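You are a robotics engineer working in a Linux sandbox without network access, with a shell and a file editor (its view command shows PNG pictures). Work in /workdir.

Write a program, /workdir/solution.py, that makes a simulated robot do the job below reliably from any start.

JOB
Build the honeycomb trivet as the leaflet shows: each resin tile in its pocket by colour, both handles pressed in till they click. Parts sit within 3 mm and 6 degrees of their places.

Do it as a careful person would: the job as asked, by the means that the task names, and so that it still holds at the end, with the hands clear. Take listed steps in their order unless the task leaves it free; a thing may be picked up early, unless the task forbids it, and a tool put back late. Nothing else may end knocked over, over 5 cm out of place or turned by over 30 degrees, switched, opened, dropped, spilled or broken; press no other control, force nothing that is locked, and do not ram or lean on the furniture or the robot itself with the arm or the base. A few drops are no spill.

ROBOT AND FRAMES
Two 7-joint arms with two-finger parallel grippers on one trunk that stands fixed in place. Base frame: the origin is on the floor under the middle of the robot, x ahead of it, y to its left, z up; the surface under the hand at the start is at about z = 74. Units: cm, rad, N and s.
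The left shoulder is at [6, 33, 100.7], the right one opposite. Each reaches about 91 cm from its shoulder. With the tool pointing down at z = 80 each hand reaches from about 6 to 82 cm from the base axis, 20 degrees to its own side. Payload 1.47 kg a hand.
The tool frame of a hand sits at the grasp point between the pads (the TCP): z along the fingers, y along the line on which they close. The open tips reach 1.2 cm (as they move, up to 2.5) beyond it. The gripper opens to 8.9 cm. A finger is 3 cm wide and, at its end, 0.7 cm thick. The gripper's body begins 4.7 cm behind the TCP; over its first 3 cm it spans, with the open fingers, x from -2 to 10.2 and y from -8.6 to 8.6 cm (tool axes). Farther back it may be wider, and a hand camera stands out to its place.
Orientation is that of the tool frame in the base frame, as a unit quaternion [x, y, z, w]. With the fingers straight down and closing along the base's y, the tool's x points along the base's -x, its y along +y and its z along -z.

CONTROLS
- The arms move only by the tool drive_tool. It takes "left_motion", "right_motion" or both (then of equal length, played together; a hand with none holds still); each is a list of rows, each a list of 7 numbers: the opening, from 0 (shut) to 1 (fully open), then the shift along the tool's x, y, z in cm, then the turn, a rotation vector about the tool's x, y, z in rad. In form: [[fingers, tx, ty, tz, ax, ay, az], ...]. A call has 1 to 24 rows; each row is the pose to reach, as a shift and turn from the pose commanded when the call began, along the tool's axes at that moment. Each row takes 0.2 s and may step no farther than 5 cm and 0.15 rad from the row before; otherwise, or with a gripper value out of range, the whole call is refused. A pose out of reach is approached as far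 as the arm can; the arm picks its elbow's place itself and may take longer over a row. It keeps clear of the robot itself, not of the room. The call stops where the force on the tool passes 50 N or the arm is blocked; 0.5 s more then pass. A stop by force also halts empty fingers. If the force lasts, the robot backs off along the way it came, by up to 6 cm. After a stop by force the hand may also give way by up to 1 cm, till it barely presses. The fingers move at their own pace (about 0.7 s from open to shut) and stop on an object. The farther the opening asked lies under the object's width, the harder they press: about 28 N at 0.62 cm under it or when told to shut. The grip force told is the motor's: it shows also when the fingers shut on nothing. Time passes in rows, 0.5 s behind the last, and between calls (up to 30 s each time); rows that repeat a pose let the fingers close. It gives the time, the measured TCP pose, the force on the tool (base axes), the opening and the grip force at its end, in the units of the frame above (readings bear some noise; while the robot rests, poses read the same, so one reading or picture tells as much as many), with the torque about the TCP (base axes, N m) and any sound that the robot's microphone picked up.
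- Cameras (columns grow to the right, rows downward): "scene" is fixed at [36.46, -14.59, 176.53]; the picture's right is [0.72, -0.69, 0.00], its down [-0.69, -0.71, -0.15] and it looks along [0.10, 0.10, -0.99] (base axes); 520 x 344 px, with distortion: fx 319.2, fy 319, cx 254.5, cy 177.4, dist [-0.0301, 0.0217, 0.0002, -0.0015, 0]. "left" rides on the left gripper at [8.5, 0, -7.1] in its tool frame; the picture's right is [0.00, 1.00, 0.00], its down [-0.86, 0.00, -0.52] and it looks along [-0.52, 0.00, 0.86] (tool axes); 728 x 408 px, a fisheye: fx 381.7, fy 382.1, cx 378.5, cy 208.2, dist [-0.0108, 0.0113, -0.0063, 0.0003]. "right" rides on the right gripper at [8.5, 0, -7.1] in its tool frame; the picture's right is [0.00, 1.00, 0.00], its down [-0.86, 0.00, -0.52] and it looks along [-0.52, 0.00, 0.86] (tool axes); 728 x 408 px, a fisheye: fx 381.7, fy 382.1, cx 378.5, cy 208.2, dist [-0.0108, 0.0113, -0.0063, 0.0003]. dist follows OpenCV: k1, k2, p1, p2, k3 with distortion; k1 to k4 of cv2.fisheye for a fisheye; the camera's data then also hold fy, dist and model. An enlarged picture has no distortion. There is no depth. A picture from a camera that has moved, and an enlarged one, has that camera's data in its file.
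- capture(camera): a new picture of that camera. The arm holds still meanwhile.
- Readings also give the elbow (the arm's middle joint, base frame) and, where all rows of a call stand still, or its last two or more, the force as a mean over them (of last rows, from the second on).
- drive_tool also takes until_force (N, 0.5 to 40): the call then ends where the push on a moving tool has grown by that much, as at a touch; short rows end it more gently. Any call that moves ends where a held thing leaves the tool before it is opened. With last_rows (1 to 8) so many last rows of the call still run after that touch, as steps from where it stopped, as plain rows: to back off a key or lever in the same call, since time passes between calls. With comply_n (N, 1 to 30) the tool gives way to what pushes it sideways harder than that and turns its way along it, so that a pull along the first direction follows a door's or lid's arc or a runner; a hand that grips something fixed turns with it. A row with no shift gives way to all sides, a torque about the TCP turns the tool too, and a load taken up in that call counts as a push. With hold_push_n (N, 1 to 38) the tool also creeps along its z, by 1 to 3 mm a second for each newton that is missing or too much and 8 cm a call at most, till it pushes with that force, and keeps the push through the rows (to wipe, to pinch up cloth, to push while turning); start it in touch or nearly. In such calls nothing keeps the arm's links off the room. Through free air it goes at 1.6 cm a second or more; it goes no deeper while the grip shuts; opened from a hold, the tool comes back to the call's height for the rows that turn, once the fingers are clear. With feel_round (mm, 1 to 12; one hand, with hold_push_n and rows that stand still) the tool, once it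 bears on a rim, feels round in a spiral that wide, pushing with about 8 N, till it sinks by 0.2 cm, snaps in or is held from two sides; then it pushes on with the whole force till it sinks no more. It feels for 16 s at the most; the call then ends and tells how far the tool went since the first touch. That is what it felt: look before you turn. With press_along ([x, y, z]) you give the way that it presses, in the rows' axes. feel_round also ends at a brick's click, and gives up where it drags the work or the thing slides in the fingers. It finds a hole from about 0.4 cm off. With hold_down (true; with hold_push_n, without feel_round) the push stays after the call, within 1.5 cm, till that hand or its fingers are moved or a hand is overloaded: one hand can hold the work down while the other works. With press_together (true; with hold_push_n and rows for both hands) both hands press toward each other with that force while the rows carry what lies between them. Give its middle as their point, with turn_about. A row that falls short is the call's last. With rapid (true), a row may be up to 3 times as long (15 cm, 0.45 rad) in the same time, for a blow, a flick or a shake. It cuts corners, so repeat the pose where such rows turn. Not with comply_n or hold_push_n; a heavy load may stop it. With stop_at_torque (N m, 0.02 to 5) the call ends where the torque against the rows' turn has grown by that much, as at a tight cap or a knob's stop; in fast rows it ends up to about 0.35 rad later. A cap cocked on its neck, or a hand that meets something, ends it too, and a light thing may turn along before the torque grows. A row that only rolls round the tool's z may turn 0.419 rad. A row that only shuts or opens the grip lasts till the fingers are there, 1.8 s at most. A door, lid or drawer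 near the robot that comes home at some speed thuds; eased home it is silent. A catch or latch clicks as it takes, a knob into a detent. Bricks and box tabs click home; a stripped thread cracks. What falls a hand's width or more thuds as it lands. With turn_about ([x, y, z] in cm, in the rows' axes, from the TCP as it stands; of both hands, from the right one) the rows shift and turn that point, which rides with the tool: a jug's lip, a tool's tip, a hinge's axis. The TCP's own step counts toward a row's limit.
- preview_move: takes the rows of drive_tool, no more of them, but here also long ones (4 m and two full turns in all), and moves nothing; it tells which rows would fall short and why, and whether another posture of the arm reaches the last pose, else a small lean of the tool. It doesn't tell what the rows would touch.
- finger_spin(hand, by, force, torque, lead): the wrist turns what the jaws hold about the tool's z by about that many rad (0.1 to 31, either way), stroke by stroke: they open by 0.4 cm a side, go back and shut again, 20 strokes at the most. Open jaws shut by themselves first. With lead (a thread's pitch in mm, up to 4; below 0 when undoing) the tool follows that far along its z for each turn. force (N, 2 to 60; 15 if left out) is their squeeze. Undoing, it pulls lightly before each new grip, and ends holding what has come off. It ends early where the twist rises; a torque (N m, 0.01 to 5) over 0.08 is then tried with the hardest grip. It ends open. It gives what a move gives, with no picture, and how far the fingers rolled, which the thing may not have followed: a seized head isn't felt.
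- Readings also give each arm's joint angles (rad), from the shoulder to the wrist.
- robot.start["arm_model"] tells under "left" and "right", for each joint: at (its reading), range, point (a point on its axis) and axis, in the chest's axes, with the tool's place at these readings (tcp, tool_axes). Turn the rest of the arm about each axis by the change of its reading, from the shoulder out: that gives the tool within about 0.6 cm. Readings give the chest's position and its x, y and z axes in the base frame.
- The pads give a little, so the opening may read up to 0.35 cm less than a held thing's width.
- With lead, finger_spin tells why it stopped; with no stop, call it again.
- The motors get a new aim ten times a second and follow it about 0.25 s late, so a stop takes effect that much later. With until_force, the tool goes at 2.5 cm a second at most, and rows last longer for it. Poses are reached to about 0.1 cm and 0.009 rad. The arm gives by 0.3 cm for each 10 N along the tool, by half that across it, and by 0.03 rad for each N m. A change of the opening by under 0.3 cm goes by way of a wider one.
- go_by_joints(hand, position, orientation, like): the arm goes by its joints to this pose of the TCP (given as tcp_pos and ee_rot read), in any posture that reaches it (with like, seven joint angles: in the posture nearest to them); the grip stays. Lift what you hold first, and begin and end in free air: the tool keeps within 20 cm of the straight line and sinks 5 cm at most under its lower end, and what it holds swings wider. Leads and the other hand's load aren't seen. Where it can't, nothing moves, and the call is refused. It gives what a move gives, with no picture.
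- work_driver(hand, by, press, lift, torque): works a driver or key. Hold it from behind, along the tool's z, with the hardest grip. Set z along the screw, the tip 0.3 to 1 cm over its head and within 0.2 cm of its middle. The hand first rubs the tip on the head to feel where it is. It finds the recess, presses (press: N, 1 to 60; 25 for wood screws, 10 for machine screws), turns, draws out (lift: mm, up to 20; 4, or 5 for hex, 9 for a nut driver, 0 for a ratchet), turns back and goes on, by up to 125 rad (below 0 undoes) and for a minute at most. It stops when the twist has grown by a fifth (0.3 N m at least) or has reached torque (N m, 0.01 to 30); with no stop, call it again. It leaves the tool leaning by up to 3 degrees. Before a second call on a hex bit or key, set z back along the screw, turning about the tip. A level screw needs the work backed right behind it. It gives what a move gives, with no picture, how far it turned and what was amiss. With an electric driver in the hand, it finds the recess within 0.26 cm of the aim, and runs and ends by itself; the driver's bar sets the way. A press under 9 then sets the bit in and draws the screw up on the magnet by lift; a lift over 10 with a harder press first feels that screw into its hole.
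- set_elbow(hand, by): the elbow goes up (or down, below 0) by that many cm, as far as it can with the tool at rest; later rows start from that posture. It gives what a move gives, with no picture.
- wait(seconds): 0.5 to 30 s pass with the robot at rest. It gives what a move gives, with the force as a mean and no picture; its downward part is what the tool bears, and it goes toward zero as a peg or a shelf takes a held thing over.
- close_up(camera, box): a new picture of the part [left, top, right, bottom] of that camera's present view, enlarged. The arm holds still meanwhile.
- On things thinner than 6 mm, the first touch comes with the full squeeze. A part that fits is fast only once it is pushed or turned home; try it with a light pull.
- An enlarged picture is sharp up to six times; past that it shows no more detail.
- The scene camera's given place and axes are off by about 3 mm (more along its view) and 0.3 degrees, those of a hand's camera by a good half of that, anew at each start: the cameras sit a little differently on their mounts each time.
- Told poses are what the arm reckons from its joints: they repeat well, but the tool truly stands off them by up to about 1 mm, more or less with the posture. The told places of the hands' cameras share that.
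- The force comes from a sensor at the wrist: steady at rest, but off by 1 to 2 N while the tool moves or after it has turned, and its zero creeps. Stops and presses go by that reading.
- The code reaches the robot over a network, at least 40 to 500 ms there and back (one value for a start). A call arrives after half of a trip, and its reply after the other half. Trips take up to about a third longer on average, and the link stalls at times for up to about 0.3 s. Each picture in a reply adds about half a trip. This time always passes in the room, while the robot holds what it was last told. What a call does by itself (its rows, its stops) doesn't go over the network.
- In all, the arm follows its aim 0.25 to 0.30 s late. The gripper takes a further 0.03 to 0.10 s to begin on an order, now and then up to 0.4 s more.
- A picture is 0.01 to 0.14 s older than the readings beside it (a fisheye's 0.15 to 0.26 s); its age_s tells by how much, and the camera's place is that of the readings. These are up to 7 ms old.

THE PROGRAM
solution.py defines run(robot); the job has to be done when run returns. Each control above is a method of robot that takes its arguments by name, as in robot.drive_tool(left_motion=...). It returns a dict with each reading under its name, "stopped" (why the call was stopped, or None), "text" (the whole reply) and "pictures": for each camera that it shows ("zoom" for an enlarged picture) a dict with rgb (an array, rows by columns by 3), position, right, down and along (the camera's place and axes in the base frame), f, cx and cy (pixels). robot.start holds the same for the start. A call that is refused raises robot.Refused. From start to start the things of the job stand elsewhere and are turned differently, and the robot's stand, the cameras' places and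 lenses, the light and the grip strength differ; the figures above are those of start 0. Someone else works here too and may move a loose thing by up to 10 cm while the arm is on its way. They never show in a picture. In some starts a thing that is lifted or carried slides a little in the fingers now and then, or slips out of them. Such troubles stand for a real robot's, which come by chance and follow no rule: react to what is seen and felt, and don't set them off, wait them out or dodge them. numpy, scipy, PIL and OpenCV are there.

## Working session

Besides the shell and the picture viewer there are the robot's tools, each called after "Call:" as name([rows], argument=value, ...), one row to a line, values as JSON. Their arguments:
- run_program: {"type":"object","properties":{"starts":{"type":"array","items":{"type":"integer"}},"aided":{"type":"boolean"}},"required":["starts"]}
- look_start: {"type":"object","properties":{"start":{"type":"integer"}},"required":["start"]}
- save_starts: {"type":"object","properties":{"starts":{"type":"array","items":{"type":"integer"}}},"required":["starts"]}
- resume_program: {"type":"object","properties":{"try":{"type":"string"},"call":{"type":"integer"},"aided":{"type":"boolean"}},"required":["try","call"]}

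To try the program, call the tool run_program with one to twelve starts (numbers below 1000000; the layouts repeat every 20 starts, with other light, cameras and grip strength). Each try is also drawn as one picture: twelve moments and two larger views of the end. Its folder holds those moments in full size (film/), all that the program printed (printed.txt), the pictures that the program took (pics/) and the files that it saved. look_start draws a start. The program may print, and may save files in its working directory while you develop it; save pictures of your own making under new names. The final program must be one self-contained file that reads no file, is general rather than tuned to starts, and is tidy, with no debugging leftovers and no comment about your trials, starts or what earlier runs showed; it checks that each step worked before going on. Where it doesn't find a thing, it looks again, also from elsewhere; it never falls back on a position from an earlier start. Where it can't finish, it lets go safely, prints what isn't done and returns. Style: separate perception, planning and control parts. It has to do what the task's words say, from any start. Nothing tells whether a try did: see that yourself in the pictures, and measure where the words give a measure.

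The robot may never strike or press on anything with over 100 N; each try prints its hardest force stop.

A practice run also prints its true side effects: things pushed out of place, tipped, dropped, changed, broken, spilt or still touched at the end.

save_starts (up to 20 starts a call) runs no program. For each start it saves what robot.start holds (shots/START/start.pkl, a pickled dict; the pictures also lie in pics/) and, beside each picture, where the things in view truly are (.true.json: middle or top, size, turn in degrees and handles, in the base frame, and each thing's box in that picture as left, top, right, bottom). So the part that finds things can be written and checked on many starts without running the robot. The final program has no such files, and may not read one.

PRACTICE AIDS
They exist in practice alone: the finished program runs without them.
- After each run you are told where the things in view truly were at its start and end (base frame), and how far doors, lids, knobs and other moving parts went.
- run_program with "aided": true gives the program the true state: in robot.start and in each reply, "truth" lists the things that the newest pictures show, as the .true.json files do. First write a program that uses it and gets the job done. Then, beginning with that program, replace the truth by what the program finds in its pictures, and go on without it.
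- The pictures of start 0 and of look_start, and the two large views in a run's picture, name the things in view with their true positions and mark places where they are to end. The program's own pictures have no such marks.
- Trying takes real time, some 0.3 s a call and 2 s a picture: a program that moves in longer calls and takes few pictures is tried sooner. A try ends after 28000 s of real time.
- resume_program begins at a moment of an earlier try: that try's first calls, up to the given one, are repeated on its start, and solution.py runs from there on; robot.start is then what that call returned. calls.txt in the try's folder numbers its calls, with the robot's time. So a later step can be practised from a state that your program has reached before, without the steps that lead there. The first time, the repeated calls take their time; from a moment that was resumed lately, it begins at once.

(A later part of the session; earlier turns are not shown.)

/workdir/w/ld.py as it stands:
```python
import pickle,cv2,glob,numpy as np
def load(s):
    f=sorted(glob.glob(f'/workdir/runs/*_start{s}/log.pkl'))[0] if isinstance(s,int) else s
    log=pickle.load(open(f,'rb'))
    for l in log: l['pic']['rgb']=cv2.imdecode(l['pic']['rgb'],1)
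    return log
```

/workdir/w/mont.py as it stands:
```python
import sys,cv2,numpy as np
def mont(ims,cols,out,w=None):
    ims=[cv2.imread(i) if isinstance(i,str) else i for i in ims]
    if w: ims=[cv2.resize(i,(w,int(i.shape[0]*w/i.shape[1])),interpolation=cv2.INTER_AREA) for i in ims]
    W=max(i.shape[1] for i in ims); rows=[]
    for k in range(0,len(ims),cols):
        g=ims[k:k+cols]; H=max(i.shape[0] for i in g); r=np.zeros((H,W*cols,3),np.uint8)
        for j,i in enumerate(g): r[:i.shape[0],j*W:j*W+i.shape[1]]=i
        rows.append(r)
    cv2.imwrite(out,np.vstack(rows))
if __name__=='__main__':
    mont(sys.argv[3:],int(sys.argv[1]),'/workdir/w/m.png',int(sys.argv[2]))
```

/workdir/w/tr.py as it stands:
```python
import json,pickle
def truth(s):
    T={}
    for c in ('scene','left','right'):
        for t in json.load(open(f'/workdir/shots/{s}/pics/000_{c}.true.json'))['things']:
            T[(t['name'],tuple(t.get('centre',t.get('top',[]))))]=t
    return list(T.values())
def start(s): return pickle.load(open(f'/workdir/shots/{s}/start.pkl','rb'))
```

Call:
run_program(starts=[12,19,7])

```text
start 12: the program ran to its end; ended at 1666 s after 844 calls; force stops 0; side effects: none; picture: runs/012_start12/film.png
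truly, at the start (base frame, cm): trivet base middle [54.0, 4.0, 75.3], turned -90.0 degrees; red resin tile middle [66.0, 23.2, 75.9], turned -90.0 degrees; blue resin tile middle [57.3, -15.2, 75.9], turned -76.0 degrees; orange resin tile middle [48.5, 34.3, 75.9], turned 96.0 degrees; green resin tile middle [37.4, 18.5, 75.0], turned 127.0 degrees; black resin tile middle [65.2, -13.6, 75.9], turned -153.0 degrees; purple resin tile middle [37.0, -3.0, 75.0], turned -52.0 degrees; yellow resin tile middle [58.4, 22.9, 75.9], turned -27.0 degrees; walnut handle middle [61.4, 37.9, 75.2], turned 56.0 degrees; walnut handle middle [61.8, -24.0, 77.1], turned -90.0 degrees; four-tile board middle [57.3, 27.5, 74.9], turned -90.0 degrees; three-tile board middle [57.3, -19.5, 74.9], turned -90.0 degrees; orange t-shirt middle [60.3, 48.3, 77.1], its own corners (two of the hem, then the upper outer ends) [[57.1, 47.3, 74.7], [59.9, 46.7, 74.1], [66.5, 39.9, 74.1], [57.9, 58.2, 74.2]], the middle of its top edge [65.0, 51.0, 74.2], 21% lying open; trivet leaflet middle [82.3, -5.4, 87.3], turned -88.0 degrees; pink polishing cloth middle [64.7, -40.2, 76.5], its own corners [[67.6, -50.1, 74.7], [58.9, -46.0, 74.7], [59.1, -30.9, 75.1], [67.1, -34.2, 74.5]], 30% lying open; laundry basket middle [69.0, -40.5, 79.0], turned -90.0 degrees
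truly, at the end (base frame, cm): trivet base middle [53.4, 4.0, 75.3], turned -90.0 degrees; red resin tile middle [53.3, -1.4, 76.9], turned -90.0 degrees; blue resin tile middle [40.9, -14.8, 75.0], turned -89.0 degrees; orange resin tile middle [58.2, 6.7, 76.9], turned 150.0 degrees; green resin tile middle [53.4, 9.4, 76.9], turned -90.0 degrees; black resin tile middle [48.6, 6.8, 76.9], turned -150.0 degrees; purple resin tile middle [48.6, 1.3, 76.9], turned 30.0 degrees; yellow resin tile middle [53.4, 4.0, 76.9], turned -31.0 degrees; walnut handle middle [38.1, 18.2, 75.9], turned -90.0 degrees; walnut handle middle [53.1, -17.9, 76.8], turned -90.0 degrees; orange t-shirt middle [60.3, 48.3, 77.1], its own corners (two of the hem, then the upper outer ends) [[57.1, 47.3, 74.7], [59.9, 46.7, 74.1], [66.5, 39.9, 74.1], [57.9, 58.2, 74.2]], the middle of its top edge [65.0, 51.0, 74.2], 21% lying open; jig jaw middle [49.2, 66.6, 74.6], turned 90.0 degrees; jig jaw middle [57.5, 67.4, 74.6], turned -90.0 degrees; pink polishing cloth middle [64.7, -40.2, 76.5], its own corners [[67.6, -50.1, 74.7], [58.9, -46.0, 74.7], [59.1, -30.9, 75.1], [67.1, -34.2, 74.5]], 30% lying open; clamp knob middle [65.0, 67.0, 75.0], turned 90.0 degrees; laundry basket middle [69.0, -40.5, 79.0], turned -90.0 degrees
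SETBACK the blue tile wouldn't go in []
SETBACK the blue tile wouldn't go in []
SETBACK the blue tile wouldn't go in []
SETBACK the handle isn't in the fingers as it should be []
SETBACK the handle wouldn't go in ['snap', 'pop', 'snap', 'pop', 'snap', 'pop', 'snap', 'pop', 'snap', 'pop', 'snap', 'pop']
SETBACK the handle isn't where it was ['snap', 'pop', 'snap', 'pop', 'snap', 'pop', 'snap', 'pop', 'snap', 'pop', 'snap', 'pop']
SETBACK the handle wouldn't go in ['snap', 'pop', 'snap', 'pop', 'snap', 'pop', 'snap', 'pop', 'snap', 'pop', 'snap', 'pop', 'snap', 'pop', 'snap', 'pop', 'snap', 'pop', 'snap', 'pop', 'snap', 'pop']
SETBACK the handle wouldn't go in ['snap', 'pop', 'snap', 'pop', 'snap', 'pop', 'snap', 'pop', 'snap', 'pop', 'snap', 'pop', 'snap', 'pop', 'snap', 'pop', 'snap', 'pop', 'snap', 'pop', 'snap', 'pop', 'snap', 'pop', 'snap', 'pop', 'snap', 'pop', 'snap', 'pop', 'snap', 'pop', 'snap', 'pop']
SETBACK the handle wouldn't go in ['snap', 'pop', 'snap', 'pop', 'snap', 'pop', 'snap', 'pop', 'snap', 'pop', 'snap', 'pop', 'snap', 'pop', 'snap', 'pop', 'snap', 'pop', 'snap', 'pop', 'snap', 'pop', 'snap', 'pop', 'snap', 'pop', 'snap', 'pop', 'snap', 'pop', 'snap', 'pop', 'snap', 'pop', 'snap', 'pop', 'snap', 'pop', 'snap', 'pop', 'snap', 'pop', 'snap', 'pop']
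END [True, True, False, True, True, True, True, False, False] ['snap', 'pop', 'snap', 'pop', 'snap', 'pop', 'snap', 'pop', 'snap', 'pop', 'snap', 'pop', 'snap', 'pop', 'snap', 'pop', 'snap', 'pop', 'snap', 'pop', 'snap', 'pop', 'snap', 'pop', 'snap', 'pop', 'snap', 'pop', 'snap', 'pop', 'snap', 'pop', 'snap', 'pop', 'snap', 'pop', 'snap', 'pop', 'snap', 'pop', 'snap', 'pop', 'snap', 'pop']

start 19: the program ran to its end; ended at 1580 s after 948 calls; force stops 0; side effects: none; picture: runs/012_start19/film.png
truly, at the start (base frame, cm): trivet base middle [54.2, 3.3, 75.3], turned -90.0 degrees; red resin tile middle [67.2, 26.2, 75.9], turned 106.0 degrees; blue resin tile middle [57.3, -15.2, 75.9], turned -76.0 degrees; orange resin tile middle [51.8, 33.7, 75.9], turned 47.0 degrees; green resin tile middle [32.8, 25.8, 75.0], turned 46.0 degrees; black resin tile middle [65.0, -16.3, 75.9], turned -16.0 degrees; purple resin tile middle [37.3, -0.8, 75.0], turned -146.0 degrees; yellow resin tile middle [57.8, 24.6, 75.9], turned 16.0 degrees; walnut handle middle [61.8, 32.0, 77.1], turned -90.0 degrees; walnut handle middle [61.8, -24.0, 77.1], turned -90.0 degrees; three-tile board middle [57.3, -19.5, 74.9], turned -90.0 degrees; four-tile board middle [57.3, 27.5, 74.9], turned -90.0 degrees; trivet leaflet middle [83.6, -5.6, 87.3], turned -94.0 degrees; orange t-shirt middle [60.3, 48.3, 77.1], its own corners (two of the hem, then the upper outer ends) [[57.0, 47.3, 74.7], [59.9, 46.8, 74.1], [66.5, 39.9, 74.1], [57.9, 58.2, 74.2]], the middle of its top edge [65.0, 51.0, 74.2], 21% lying open
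truly, at the end (base frame, cm): trivet base middle [52.9, 3.5, 75.3], turned -88.0 degrees; red resin tile middle [53.2, -1.9, 76.9], turned -148.0 degrees; blue resin tile middle [57.8, 1.0, 76.9], turned 92.0 degrees; orange resin tile middle [57.6, 6.4, 76.9], turned 152.0 degrees; green resin tile middle [52.7, 8.9, 76.9], turned 32.0 degrees; black resin tile middle [48.0, 6.0, 76.9], turned -28.0 degrees; purple resin tile middle [48.3, 0.5, 76.9], turned -88.0 degrees; yellow resin tile middle [52.9, 3.4, 76.9], turned 32.0 degrees; walnut handle middle [46.8, -15.0, 75.7], turned -102.0 degrees; walnut handle middle [52.5, 14.2, 77.9], turned -88.0 degrees; orange t-shirt middle [60.3, 48.3, 77.1], its own corners (two of the hem, then the upper outer ends) [[57.0, 47.3, 74.7], [59.9, 46.8, 74.1], [66.5, 39.9, 74.1], [57.9, 58.2, 74.2]], the middle of its top edge [65.0, 51.0, 74.2], 21% lying open; jig jaw middle [49.2, 66.6, 74.6], turned 90.0 degrees; jig jaw middle [57.5, 67.4, 74.6], turned -90.0 degrees; pink polishing cloth middle [64.7, -40.2, 76.5], its own corners [[67.6, -50.1, 74.7], [58.9, -46.0, 74.7], [59.2, -30.9, 75.1], [67.1, -34.1, 74.5]], 30% lying open; clamp knob middle [65.0, 67.0, 75.0], turned 90.0 degrees; laundry basket middle [69.0, -40.5, 79.0], turned -90.0 degrees
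SETBACK the base isn't where it was []
SETBACK the black tile isn't where it was []
SETBACK the handle wouldn't go in ['snap', 'pop', 'snap', 'pop', 'snap', 'pop', 'snap', 'pop', 'snap', 'pop', 'snap', 'pop']
SETBACK the handle isn't where it was ['snap', 'pop', 'snap', 'pop', 'snap', 'pop', 'snap', 'pop', 'snap', 'pop', 'snap', 'pop']
SETBACK the handle wouldn't go in ['snap', 'pop', 'snap', 'pop', 'snap', 'pop', 'snap', 'pop', 'snap', 'pop', 'snap', 'pop', 'snap', 'pop', 'snap', 'pop', 'snap', 'pop', 'snap', 'pop', 'snap', 'pop', 'snap', 'pop']
SETBACK the handle wouldn't go in ['snap', 'pop', 'snap', 'pop', 'snap', 'pop', 'snap', 'pop', 'snap', 'pop', 'snap', 'pop', 'snap', 'pop', 'snap', 'pop', 'snap', 'pop', 'snap', 'pop', 'snap', 'pop', 'snap', 'pop', 'snap', 'pop', 'snap', 'pop', 'snap', 'pop', 'snap', 'pop', 'snap', 'pop', 'snap', 'pop']
SETBACK the handle wouldn't go in ['snap', 'pop', 'snap', 'pop', 'snap', 'pop', 'snap', 'pop', 'snap', 'pop', 'snap', 'pop', 'snap', 'pop', 'snap', 'pop', 'snap', 'pop', 'snap', 'pop', 'snap', 'pop', 'snap', 'pop', 'snap', 'pop', 'snap', 'pop', 'snap', 'pop', 'snap', 'pop', 'snap', 'pop', 'snap', 'pop', 'snap', 'pop', 'snap', 'pop', 'snap', 'pop', 'snap', 'pop', 'snap', 'pop', 'snap', 'pop']
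END [True, True, True, True, True, True, True, False, True] ['snap', 'pop', 'snap', 'pop', 'snap', 'pop', 'snap', 'pop', 'snap', 'pop', 'snap', 'pop', 'snap', 'pop', 'snap', 'pop', 'snap', 'pop', 'snap', 'pop', 'snap', 'pop', 'snap', 'pop', 'snap', 'pop', 'snap', 'pop', 'snap', 'pop', 'snap', 'pop', 'snap', 'pop', 'snap', 'pop', 'snap', 'pop', 'snap', 'pop', 'snap', 'pop', 'snap', 'pop', 'snap', 'pop', 'snap', 'pop', 'snap']

start 7: the program crashed; ended at 263 s after 179 calls; force stops 0; side effects: none; picture: runs/012_start7/film.png
truly, at the start (base frame, cm): trivet base middle [52.2, -3.1, 75.3], turned 0.0 degrees; red resin tile middle [65.7, 17.0, 75.9], turned -94.0 degrees; blue resin tile middle [57.3, -20.2, 75.9], turned -76.0 degrees; orange resin tile middle [46.9, 33.0, 75.5], turned 36.0 degrees; green resin tile middle [42.5, 18.0, 75.5], turned -3.0 degrees; black resin tile middle [67.3, -23.7, 75.9], turned 14.0 degrees; purple resin tile middle [46.0, -24.0, 75.9], turned 159.0 degrees; yellow resin tile middle [57.1, 19.0, 75.9], turned -6.0 degrees; walnut handle middle [65.6, 23.2, 75.7], turned -72.0 degrees; walnut handle middle [61.8, -29.0, 77.1], turned -90.0 degrees; four-tile board middle [57.4, 21.9, 74.9], turned -94.0 degrees; orange t-shirt middle [60.3, 43.3, 77.1], its own corners (two of the hem, then the upper outer ends) [[57.0, 42.3, 74.7], [59.9, 41.8, 74.1], [66.5, 34.9, 74.1], [57.9, 53.2, 74.2]], the middle of its top edge [65.0, 46.0, 74.2], 21% lying open; three-tile board middle [57.3, -24.5, 74.9], turned -90.0 degrees
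truly, at the end (base frame, cm): trivet base middle [52.2, -3.1, 75.3], turned 0.0 degrees; red resin tile middle [65.7, 17.0, 75.9], turned -94.0 degrees; blue resin tile middle [57.3, -20.2, 75.9], turned -76.0 degrees; orange resin tile middle [46.9, 33.0, 75.5], turned 36.0 degrees; green resin tile middle [42.5, 18.0, 75.5], turned -3.0 degrees; black resin tile middle [67.3, -23.7, 75.9], turned 14.0 degrees; purple resin tile middle [46.0, -24.0, 75.9], turned 159.0 degrees; yellow resin tile middle [57.1, 19.0, 75.9], turned -6.0 degrees; walnut handle middle [65.6, 23.2, 75.7], turned -72.0 degrees; walnut handle middle [61.8, -29.0, 77.1], turned -90.0 degrees; trivet leaflet middle [85.2, 7.2, 87.3], turned -86.0 degrees; three-tile board middle [57.3, -24.5, 74.9], turned -90.0 degrees; jig jaw middle [49.2, 61.6, 74.6], turned 90.0 degrees; orange t-shirt middle [60.3, 43.3, 77.1], its own corners (two of the hem, then the upper outer ends) [[57.0, 42.3, 74.7], [59.9, 41.8, 74.1], [66.5, 34.9, 74.1], [57.9, 53.2, 74.2]], the middle of its top edge [65.0, 46.0, 74.2], 21% lying open; jig jaw middle [57.5, 62.4, 74.6], turned -90.0 degrees; clamp knob middle [65.0, 62.0, 75.0], turned 90.0 degrees
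Traceback (most recent call last):
  File "solution.py", line 1618, in run
    Job(robot).build()
    ~~~~~~~~~~~~~~~~^^
  File "solution.py", line 1600, in build
    for item in sorted(bench.items, key=lambda item: (not item.part.is_tile, not lies_on_side(item.part, item.frame))):
                ~~~~~~^^^^^^^^^^^^^^^^^^^^^^^^^^^^^^^^^^^^^^^^^^^^^^^^^^^^^^^^^^^^^^^^^^^^^^^^^^^^^^^^^^^^^^^^^^^^^^^^
  File "solution.py", line 1600, in <lambda>
    for item in sorted(bench.items, key=lambda item: (not item.part.is_tile, not lies_on_side(item.part, item.frame))):
                                                                                 ~~~~~~~~~~~~^^^^^^^^^^^^^^^^^^^^^^^
  File "solution.py", line 998, in lies_on_side
    return not part.is_tile and 0.7 < tilt(frame) < 2.4
                                      ~~~~^^^^^^^
  File "solution.py", line 76, in tilt
    return math.acos(np.clip(frame[2, 2], -1, 1))
                             ~~~~~^^^^^^
TypeError: 'NoneType' object is not subscriptable
```

```bash
cd /workdir; ls; ls runs; wc -l src/*.py w/*.py; cat mk.sh; cat w/debug.py; cat w/dev.py
```

```text
__pycache__
mk.sh
pics
runs
shots
solution.py
src
start0
w
002_start3
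003_start1
004_start22
004_start26
004_start27
004_start31
004_start33
004_start37
005_start43
005_start45
005_start52
005_start53
005_start54
006_start0
006_start4
007_start0
008_start4
009_start19
009_start4
010_start4
011_start4
012_start12
012_start19
012_start7
  103 src/a_head.py
  115 src/b_shapes.py
  204 src/c_view.py
  353 src/d_find.py
  318 src/e_plan.py
  149 src/f_control.py
  376 src/g_job.py
   63 w/base.py
   28 w/col.py
   11 w/col2.py
   65 w/collect.py
   19 w/debug.py
   27 w/dev.py
    6 w/ld.py
   41 w/m1.py
   12 w/mont.py
   17 w/t1.py
   16 w/t2.py
   19 w/t3.py
   12 w/t3b.py
   19 w/t4.py
   21 w/t5.py
    6 w/t6.py
   10 w/t7.py
    8 w/tr.py
    9 w/x1.py
 2027 total
cd /workdir; cat src/[a-z]_*.py w/debug.py "$@" > solution.py; python -m py_compile solution.py


import pickle
np.set_printoptions(precision=2, suppress=True, linewidth=200)
_count = itertools.count()
def _short(a):
    if isinstance(a, (float, np.floating)): return round(float(a), 2)
    if isinstance(a, tuple): return ' '.join(str(_short(b)) for b in a)
    return a
import builtins
def DEBUG(*a): builtins.print(*map(_short, a), file=open('debug.txt', 'a'))
def print(*a): builtins.print(*a); DEBUG(*a)
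def SOUND(r):
    return [l for l in r['text'].split('\n') if not l.startswith(('t:', 'left_', 'right_', 'chest', 'left j', 'right j', 'stops so', 'stopped in'))], [k for k in r if 'sound' in k or 'heard' in k]
def KEEP(tag, **k):
    for key in k:
        if key.startswith('views'):
            k[key] = [dict(rgb=cv2.imencode('.png', v.rgb)[1], size=v.size, told=v.told, frame=v.frame, focal=v.focal, centre=v.centre, fisheye=v.fisheye, hidden=cv2.imencode('.png', v.hidden.astype(np.uint8))[1]) for v in k[key]]
    pickle.dump(k, open(f'k{next(_count):03d}_{tag}.pkl', 'wb'))
import glob,sys,time
exec(''.join(open(f).read() for f in sorted(glob.glob('/workdir/src/[a-z]_*.py'))))
from ld import load
from tr import truth,start
from mont import mont
np.set_printoptions(precision=3,suppress=True,linewidth=170)
def view_of(l): return View(l['pic'],[transform(l['tool'],b) for b in finger_boxes(l['opening'])+body_boxes(l['opening'])[:4]])
def start_views(s):
    d=start(s); return [view_of(dict(pic=d['pictures'][k],opening=8.87,tool=pose(d[k+'_tcp_pos'],Rotation.from_quat(d[k+'_ee_rot']).as_matrix()))) for k in ('left','right')]
def draw(view,model,frame,col=(0,255,0),im=None):
    im=view.rgb[:,:,::-1].copy() if im is None else im
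    for p in view.project(transform(frame,outline(model,frame,view)[0])): cv2.circle(im,tuple(int(v*8) for v in p),16,col,-1,cv2.LINE_AA,3)
    return im
OLD=[22,26,27,31,33,37];NEW=[43,45,52,53,54]
import pickle
def kept(run,tag=''):
    out=[]
    for f in sorted(glob.glob(f'/workdir/runs/{run}/k*_{tag}*.pkl')):
        k=pickle.load(open(f,'rb')); k['file']=f.split('/')[-1]
        for key in k:
            if key.startswith('views'):
                V=[]
                for d in k[key]:
                    v=View.__new__(View); v.__dict__.update(d); v.rgb=cv2.imdecode(v.rgb,1); v.hidden=cv2.imdecode(v.hidden,0)>0; V.append(v)
                k[key]=V
        out.append(k)
    return out
```

```bash
cd /workdir; cat src/a_head.py src/b_shapes.py src/c_view.py
```

```text
"""Builds the honeycomb trivet: seven resin tiles by colour, then two handles.

The file has five parts: geometry, perception, planning, control and the job.
Lengths are in cm, angles in rad, forces in N; poses are 4 x 4 matrices.
"""
import copy
import itertools
import math
from dataclasses import dataclass
from functools import cached_property, lru_cache

import cv2
import numpy as np
from scipy import ndimage
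from scipy.optimize import least_squares
from scipy.spatial import ConvexHull
from scipy.spatial.transform import Rotation

# =============================================================================
# Geometry
# =============================================================================

TABLE_Z = 74.0
UP = np.array([0.0, 0.0, 1.0])
TOOL_DOWN = np.diag([-1.0, 1.0, -1.0])
SIXTH = math.pi / 3


def turn(x=0.0, y=0.0, z=0.0):
    """Rotation matrix of a rotation vector."""
    return cv2.Rodrigues(np.array([x, y, z], float))[0]


def rotvec(matrix):
    return Rotation.from_matrix(matrix).as_rotvec()


def pose(position=(0, 0, 0), rotation=None):
    result = np.eye(4)
    result[:3, 3] = position
    if rotation is not None:
        result[:3, :3] = rotation
    return result


def inverse(frame):
    return pose(-frame[:3, :3].T @ frame[:3, 3], frame[:3, :3].T)


def transform(frame, points):
    return np.asarray(points, float) @ frame[:3, :3].T + frame[:3, 3]


def shifted(frame, offset):
    """The pose moved by an offset in base axes."""
    return pose(frame[:3, 3] + offset, frame[:3, :3])


def nudged(frame, step):
    """The pose moved by a shift and a rotation vector in its own axes."""
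    return frame @ pose(step[:3], turn(*step[3:]))


def difference(start, end):
    """The step that nudges one pose onto another."""
    relative = inverse(start) @ end
    return np.r_[relative[:3, 3], rotvec(relative[:3, :3])]


def distance(first, second):
    return float(np.linalg.norm(first[:3, 3] - second[:3, 3]))


def tilt(frame):
    """Angle between a pose's z axis and the vertical."""
    return math.acos(np.clip(frame[2, 2], -1, 1))


def heading(frame):
    """Direction of a pose's x axis, seen from above."""
    return math.atan2(frame[1, 0], frame[0, 0])


def unit(vectors):
    return vectors / (np.linalg.norm(vectors, axis=-1, keepdims=True) + 1e-12)


def wrap(angle, period=2 * math.pi):
    return (angle + period / 2) % period - period / 2


def tool_rotation(yaw, lean=0.0):
    """Fingers down. At yaw 0 the camera faces the robot; a lean swings the tips to it."""
    return turn(z=yaw) @ TOOL_DOWN @ turn(y=lean)


def swing_and_yaw(rotation):
    """Splits a tool rotation into a yaw and the swing of its z off the vertical."""
    axis = np.cross(-UP, rotation[:, 2])
    swing = unit(axis) * math.atan2(np.linalg.norm(axis), -rotation[2, 2])
    upright = turn(*-swing) @ rotation @ TOOL_DOWN
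    return swing, math.atan2(upright[1, 0], upright[0, 0])


# ---- Shapes of the kit and of the hand --------------------------------------

def ring(radius, count, z=0.0, centre=(0.0, 0.0), phase=0.0):
    angles = phase + np.arange(count) * 2 * math.pi / count
    return np.c_[centre[0] + radius * np.cos(angles), centre[1] + radius * np.sin(angles),
                 np.full(count, z)]


def hexagon(across, z=0.0, centre=(0.0, 0.0)):
    """Hexagon with a flat facing the x axis."""
    return ring(across / math.sqrt(3), 6, z, centre, SIXTH / 2)


def box(xs, ys, zs):
    return np.array(list(itertools.product(xs, ys, zs)), float)


def lattice(corners, spacing):
    """Points all over the faces of an axis-aligned box."""
    low, high = corners.min(0), corners.max(0)
    points = box(*(np.linspace(a, b, math.ceil((b - a) / spacing) + 1) for a, b in zip(low, high)))
    return points[((points == low) | (points == high)).any(1)]


def rounded_box(low, high, radius):
    ball = np.vstack([ring(radius * math.cos(a), 16, radius * math.sin(a))
                      for a in np.linspace(-math.pi / 2, math.pi / 2, 9)])
    core = box(*zip(np.add(low, radius), np.subtract(high, radius)))
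    outward = np.sign(core - core.mean(0))
    return np.vstack([c + ball[(ball * o > -1e-6).all(1)] for c, o in zip(core, outward)])


@dataclass
class Model:
    """A part as convex pieces, whose outlines are matched to edges in pictures."""
    pieces: list
    blocks: list                # coarser pieces, for keeping clear of it
    spacing: float              # between the samples along an outline
    merged: bool = False        # only the outline of the union counts
    recesses: int = 0           # so many of the first pieces are darker inside


# Base: origin in the middle of its top face, x along its length.
BASE_HALF = (12.5, 8.74)
BASE_HEIGHT = 2.6
POCKET_PITCH, POCKET_ACROSS, POCKET_DEPTH = 5.5, 4.98, 0.7
HOLE_X, HOLE_RADIUS = 10.7, 0.455
# Tile: origin in the middle of its top face.
TILE_ACROSS, TILE_HEIGHT, TILE_BEVEL = 4.8, 2.0, 0.15
# Handle: origin in the middle of the top of its bar, x along the bar.
BAR_LENGTH, BAR_WIDTH, BAR_HEIGHT = 10.0, 1.6, 1.4
LEG_X, LEG_RADIUS, LEG_END = 3.4, 0.7, 3.2
PEG_RADIUS, PEG_END = 0.4, 3.8

# The leaflet, in the order of its steps. From above it shows three rows of tiles:
# orange and blue; green, yellow and red; black and purple.
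COLOURS = ("yellow", "orange", "blue", "red", "purple", "black", "green")
POCKETS = dict(zip(COLOURS, [(0.0, 0.0)] + [
    (POCKET_PITCH * math.cos(k * SIXTH), POCKET_PITCH * math.sin(k * SIXTH))
    for k in (2, 1, 0, -1, -2, -3)]))
TILE_SEATS = {colour: pose((*xy, TILE_HEIGHT - POCKET_DEPTH)) for colour, xy in POCKETS.items()}
HANDLE_SEATS = [pose((x, 0, LEG_END), turn(z=math.pi / 2)) for x in (-HOLE_X, HOLE_X)]

TILE_TOP = hexagon(TILE_ACROSS, -TILE_BEVEL)
TILE_BODY = np.vstack([hexagon(TILE_ACROSS - 2 * TILE_BEVEL), TILE_TOP,
                       hexagon(TILE_ACROSS, TILE_BEVEL - TILE_HEIGHT)])
TILE_BLOCK = np.vstack([hexagon(TILE_ACROSS), hexagon(TILE_ACROSS, -TILE_HEIGHT)])
TILE = Model([TILE_TOP, TILE_BODY], [TILE_BLOCK], 0.3)
SEATED_TILE = Model([TILE_TOP], [TILE_BLOCK], 0.3)
BAR = rounded_box((-BAR_LENGTH / 2, -BAR_WIDTH / 2, -BAR_HEIGHT),
                  (BAR_LENGTH / 2, BAR_WIDTH / 2, 0), 0.25)
HANDLE_BLOCKS = [box(*zip(BAR.min(0), BAR.max(0)))] + [
    np.vstack([ring(radius, 8, -z, (x, 0)) for radius, z in (
        (LEG_RADIUS, BAR_HEIGHT), (LEG_RADIUS, LEG_END), (PEG_RADIUS, PEG_END))])
    for x in (-LEG_X, LEG_X)]
HANDLE = Model([BAR] + [
    np.vstack([ring(radius, 20, -z, (x, 0)) for z in ends]) for x in (-LEG_X, LEG_X)
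    for radius, ends in ((LEG_RADIUS, (BAR_HEIGHT, LEG_END)), (PEG_RADIUS, (LEG_END, PEG_END - 0.1)))
], HANDLE_BLOCKS, 0.25, merged=True)
BASE_TOP = box((-BASE_HALF[0], BASE_HALF[0]), (-BASE_HALF[1], BASE_HALF[1]), (0,))
BASE = Model([hexagon(POCKET_ACROSS, 0, xy) for xy in POCKETS.values()]
             + [ring(HOLE_RADIUS, 24, 0, (x, y)) for x in (-HOLE_X, HOLE_X) for y in (-LEG_X, LEG_X)]
             + [BASE_TOP], [np.vstack([BASE_TOP, BASE_TOP - UP * BASE_HEIGHT])], 0.4, recesses=11)

FULL_OPENING = 8.87
FINGER_HALF = 1.55


def tip_reach(opening):
    """How far the finger tips stand beyond the TCP; they swing back as they open."""
    return float(np.interp(opening, (0, 1.6, 3.6, 4.8, 5.5, 7.0, 8.87),
                           (2.5, 2.45, 2.32, 2.17, 2.06, 1.75, 1.18)))


def finger_boxes(opening):
    """Pad, backing and knuckle of both fingers, in the tool frame."""
    inner, tip = opening / 2, tip_reach(opening)
    one = [box((-FINGER_HALF, FINGER_HALF), (inner, inner + 0.7), (tip - 4.0, tip)),
           box((-0.8, 0.8), (inner, inner + 1.3), (tip - 4.2, tip - 0.85)),
           box((-1.3, 1.3), (inner, inner + 1.9), (tip - 5.8, tip - 4.0))]
    return one + [piece * (1, -1, 1) for piece in one]


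def body_boxes(opening):
    """Linkages, housing and camera of a hand, in the tool frame."""
    tip = tip_reach(opening)
    outer = float(np.interp(opening, (0, 5.5, FULL_OPENING), (5.4, 7.5, 8.6)))
    middle = (outer + opening / 2 + 1.9) / 2
    links = [box((-1.2, 1.2), (opening / 2, middle), (tip - 7.0, tip - 4.6)),
             box((-1.0, 1.0), (middle, outer), (tip - 10.0, tip - 5.7))]
    return links + [piece * (1, -1, 1) for piece in links] + [
        box((-2.8, 2.8), (-5.1, 5.1), (-9.0, -4.7)), box((-3.8, 3.8), (-5.1, 5.1), (-20.0, -9.0)),
        box((-5.3, -2.8), (-1.8, 1.8), (-12.2, -8.0)), box((7.8, 11.4), (-1.8, 1.8), (-10.2, -6.4))]


# =============================================================================
# Perception
# =============================================================================

EDGE_BINS = 12


class View:
    """One picture, its camera, and the parts of it that the robot's own hand hides."""

    def __init__(self, picture, hand=(), correction=np.eye(4)):
        self.rgb = np.asarray(picture["rgb"], np.uint8)
        self.size = np.array(self.rgb.shape[1::-1])
        axes = np.array([picture["right"], picture["down"], picture["along"]], float).T
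        self.told = pose(picture["position"], Rotation.from_matrix(axes).as_matrix())
        self.frame = self.told @ correction
        self.focal = np.array([picture["f"], picture.get("fy", picture["f"])], float)
        self.centre = np.array([picture["cx"], picture["cy"]], float)
        self.fisheye = picture["dist"] if picture.get("model") == "fisheye" else None
        self.hidden = self.silhouette(hand, 0.3)

    def project(self, points):
        local = (np.asarray(points, float) - self.frame[:3, 3]) @ self.frame[:3, :3]
        return project(local, self.focal, self.centre, self.fisheye)

    def scale(self, point):
        """Pixels per cm round a point."""
        ray = point - self.frame[:3, 3]
        depth = ray @ self.frame[:3, 2] if self.fisheye is None else np.linalg.norm(ray)
        return self.focal[0] / max(depth, 3.0)

    def silhouette(self, pieces, margin):
        """Mask of convex pieces, grown by a margin in cm."""
        mask = np.zeros(self.rgb.shape[:2], np.uint8)
        for piece in pieces:
            hull = cv2.convexHull(np.clip(self.project(piece), -2e4, 2e4).round().astype(np.int32))
            width = int(np.clip(2 * margin * self.scale(piece.mean(0)), 1, 200))
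            cv2.fillConvexPoly(mask, hull, 1)
            cv2.polylines(mask, [hull], True, 1, width)
        return mask > 0

    def covered(self, pieces, margin=0.2):
        """This view with further things standing in the way."""
        other = copy.copy(self)
        other.hidden = self.hidden | self.silhouette(pieces, margin)
        return other

    def shows(self, pixels, border=4):
        inside = ((pixels > border) & (pixels < self.size - 1 - border)).all(-1)
        index = np.clip(pixels, 0, self.size - 1).round().astype(int)
        return inside & ~self.hidden[index[..., 1], index[..., 0]]

    @cached_property
    def tones(self):
        """Logarithmic colours, in which contrast doesn't depend on the light."""
        return np.log(cv2.GaussianBlur(self.rgb.astype(np.float32), (0, 0), 1.0) + 20)

    @cached_property
    def features(self):
        """Red and blue against green, and brightness against the picture's own."""
        logs = np.log(cv2.GaussianBlur(self.rgb.astype(np.float32), (0, 0), 1.0) + 4)
        light = logs.max(2)
        return np.dstack([logs[..., 0] - logs[..., 1], logs[..., 2] - logs[..., 1],
                          light - np.percentile(light[::4, ::4], 70)]).astype(np.float32)

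    @cached_property
    def edge_distances(self):
        """For each direction, the distance in pixels to the nearest edge that faces it."""
        dx, dy = (cv2.Sobel(self.tones, cv2.CV_32F, *order) / 8 for order in ((1, 0), (0, 1)))
        xx, yy, xy = (cv2.GaussianBlur((a * b).sum(2), (0, 0), 1.0)
                      for a, b in ((dx, dx), (dy, dy), (dx, dy)))
        angle = 0.5 * np.arctan2(2 * xy, xx - yy)
        strength = np.sqrt(np.hypot(xx - yy, 2 * xy))
        floor = max(0.014, 2.5 * float(np.median(strength[::4, ::4])))
        edges = cv2.Canny(*((1e4 * strength * part(angle)).astype(np.int16)
                            for part in (np.cos, np.sin)), 1e4 * floor, 1.8e4 * floor,
                          L2gradient=True) > 0
        edges &= ~self.hidden
        width = math.pi / EDGE_BINS
        return np.array([cv2.distanceTransform(
            (~(edges & (abs(wrap(angle - k * width, math.pi)) < width))).astype(np.uint8),
            cv2.DIST_L2, 3) for k in range(EDGE_BINS)]).clip(0, 255).astype(np.uint8)


def project(local, focal, centre, fisheye=None):
    """Pixels of points given in a camera's frame."""
    flat = local[..., :2] / np.maximum(local[..., 2:], 0.05)
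    if fisheye is not None:
        radius = np.linalg.norm(flat, axis=-1, keepdims=True) + 1e-9
        angle = np.arctan(radius)
        flat = flat * angle * np.polyval([*fisheye[::-1], 1.0], angle ** 2) / radius
    return flat * focal + centre


def sample(image, pixels):
    """Interpolated values of a picture at a two-dimensional array of pixels."""
    return cv2.remap(image, pixels.astype(np.float32), None, cv2.INTER_LINEAR,
                     borderMode=cv2.BORDER_REPLICATE)


# ---- Fitting a model's outline to edges --------------------------------------

def outline(model, frame, view):
    """Visible outline samples: model points, outward normals in the picture, piece numbers."""
    scale = view.scale(frame[:3, 3])
    hulls, found = [], []
    for number, piece in enumerate(model.pieces):
        pixels = view.project(transform(frame, piece))
        order = cv2.convexHull(pixels.astype(np.float32), returnPoints=False)[:, 0]
        corners, points = pixels[order], piece[order]
        sides = np.roll(corners, -1, 0) - corners
        lengths = np.minimum(np.linalg.norm(sides, axis=1), 4000) + 1e-9
        normals = unit(np.c_[sides[:, 1], -sides[:, 0]])
        ends = np.cumsum(lengths)
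        along = np.arange(0.5 * model.spacing * scale, ends[-1], model.spacing * scale)
        side = np.searchsorted(ends, along)
        share = 1 - (ends[side] - along) / lengths[side]
        spans = np.roll(points, -1, 0) - points
        found.append((points[side] + spans[side] * share[:, None], normals[side],
                      np.full(len(side), number)))
        hulls.append((normals, (normals * corners).sum(1)))
    points, normals, numbers = (np.concatenate(part) for part in zip(*found))
    pixels = view.project(transform(frame, points))
    keep = view.shows(pixels)
    if model.merged:
        for number, (outward, offsets) in enumerate(hulls):
            keep &= (numbers == number) | ((pixels @ outward.T - offsets).max(1) > 0.06 * scale)
    return points[keep], normals[keep], numbers[keep]


@dataclass
class Matches:
    """Outline samples of one view and the edge pixels that were found for them."""
    view: View
    points: np.ndarray
    normals: np.ndarray
    edges: np.ndarray
    weights: np.ndarray

    def errors(self, frame):
        return ((self.view.project(transform(frame, self.points)) - self.edges)
                * self.normals).sum(1)


def match_edges(model, frame, view, reach):
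    """Looks across the model's outline, up to reach cm, for the likeliest edge."""
    points, normals, numbers = outline(model, frame, view)
    if not len(points):
        return Matches(view, points, normals, np.zeros((0, 2)), np.zeros(0))
    pixels = view.project(transform(frame, points))
    span = max(3, math.ceil(reach * view.scale(frame[:3, 3])))
    offsets = np.arange(-span - 2, span + 3)
    lines = pixels[:, None] + offsets[:, None] * normals[:, None]
    tangents = (normals[:, ::-1] * (1, -1))[:, None]
    profiles = np.mean([sample(view.tones, lines + k * tangents) for k in (-3, -1, 1, 3)], 0)
    slopes = (profiles[:, 2:] - profiles[:, :-2]) / 2
    strength = np.linalg.norm(slopes, axis=2)
    strength[(numbers < model.recesses)[:, None] & (slopes.sum(2) < 0)] = 0
    before, middle, after = strength[:, :-2], strength[:, 1:-1], strength[:, 2:]
    peaks = (middle >= before) & (middle > after) & view.shows(lines[:, 2:-2], 1)
    merit = peaks * np.sqrt(middle) * np.exp(-0.7 * (offsets[2:-2] / span) ** 2)
    best = np.arange(len(points)), merit.argmax(1)
    fraction = 0.5 * (before - after)[best] / ((before - 2 * middle + after)[best] - 1e-9)
    shift = offsets[2:-2][best[1]] + np.clip(fraction, -0.5, 0.5)
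    weights = peaks[best] * np.clip((middle[best] - 0.008) / 0.02, 0, 1)
    return Matches(view, points, normals, pixels + shift[:, None] * normals, weights)


def robust_step(errors, weights, softness, prior, count):
    """One Gauss-Newton step on pixel errors with Cauchy weights and on plain prior errors."""
    steps = np.vstack([np.zeros(count), 1e-4 * np.eye(count)])
    values = np.array([np.r_[errors(step), prior(step)] for step in steps])
    slopes = (values[1:] - values[0]) / 1e-4
    trust = np.ones(values.shape[1])
    trust[:len(weights)] = weights / (1 + (values[0, :len(weights)] / softness) ** 2) / softness ** 2
    return -np.linalg.solve((slopes * trust) @ slopes.T + 1e-6 * np.eye(count),
                            (slopes * trust) @ values[0])


@dataclass
class Fit:
    frame: np.ndarray
    support: float      # share of the visible outline that lies on edges
    length: float       # of the visible outline


def fit(model, frame, views, spread, reaches=(0.5, 0.35, 0.25, 0.15, 0.1, 0.1)):
    """Refines a pose; spread says how far it may plausibly move along and about its axes."""
    guess = frame
    for reach in reaches:
        matches = [match_edges(model, frame, view, reach) for view in views]
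        weights = np.concatenate([m.weights for m in matches])
        scales = np.concatenate([np.full(len(m.weights), m.view.scale(frame[:3, 3]))
                                 for m in matches])
        for _ in range(2):
            frame = nudged(frame, robust_step(
                lambda step: np.concatenate([m.errors(nudged(frame, step)) for m in matches]),
                weights / 4, np.maximum(0.2 * reach * scales, 0.6),
                lambda step: difference(guess, nudged(frame, step)) / spread, 6))
    errors = np.concatenate([m.errors(frame) for m in matches])
    close = weights * (abs(errors) < np.maximum(0.04 * scales, 1.0))
    return Fit(frame, float(close.sum() / max(len(close), 10)), len(close) * model.spacing)
```

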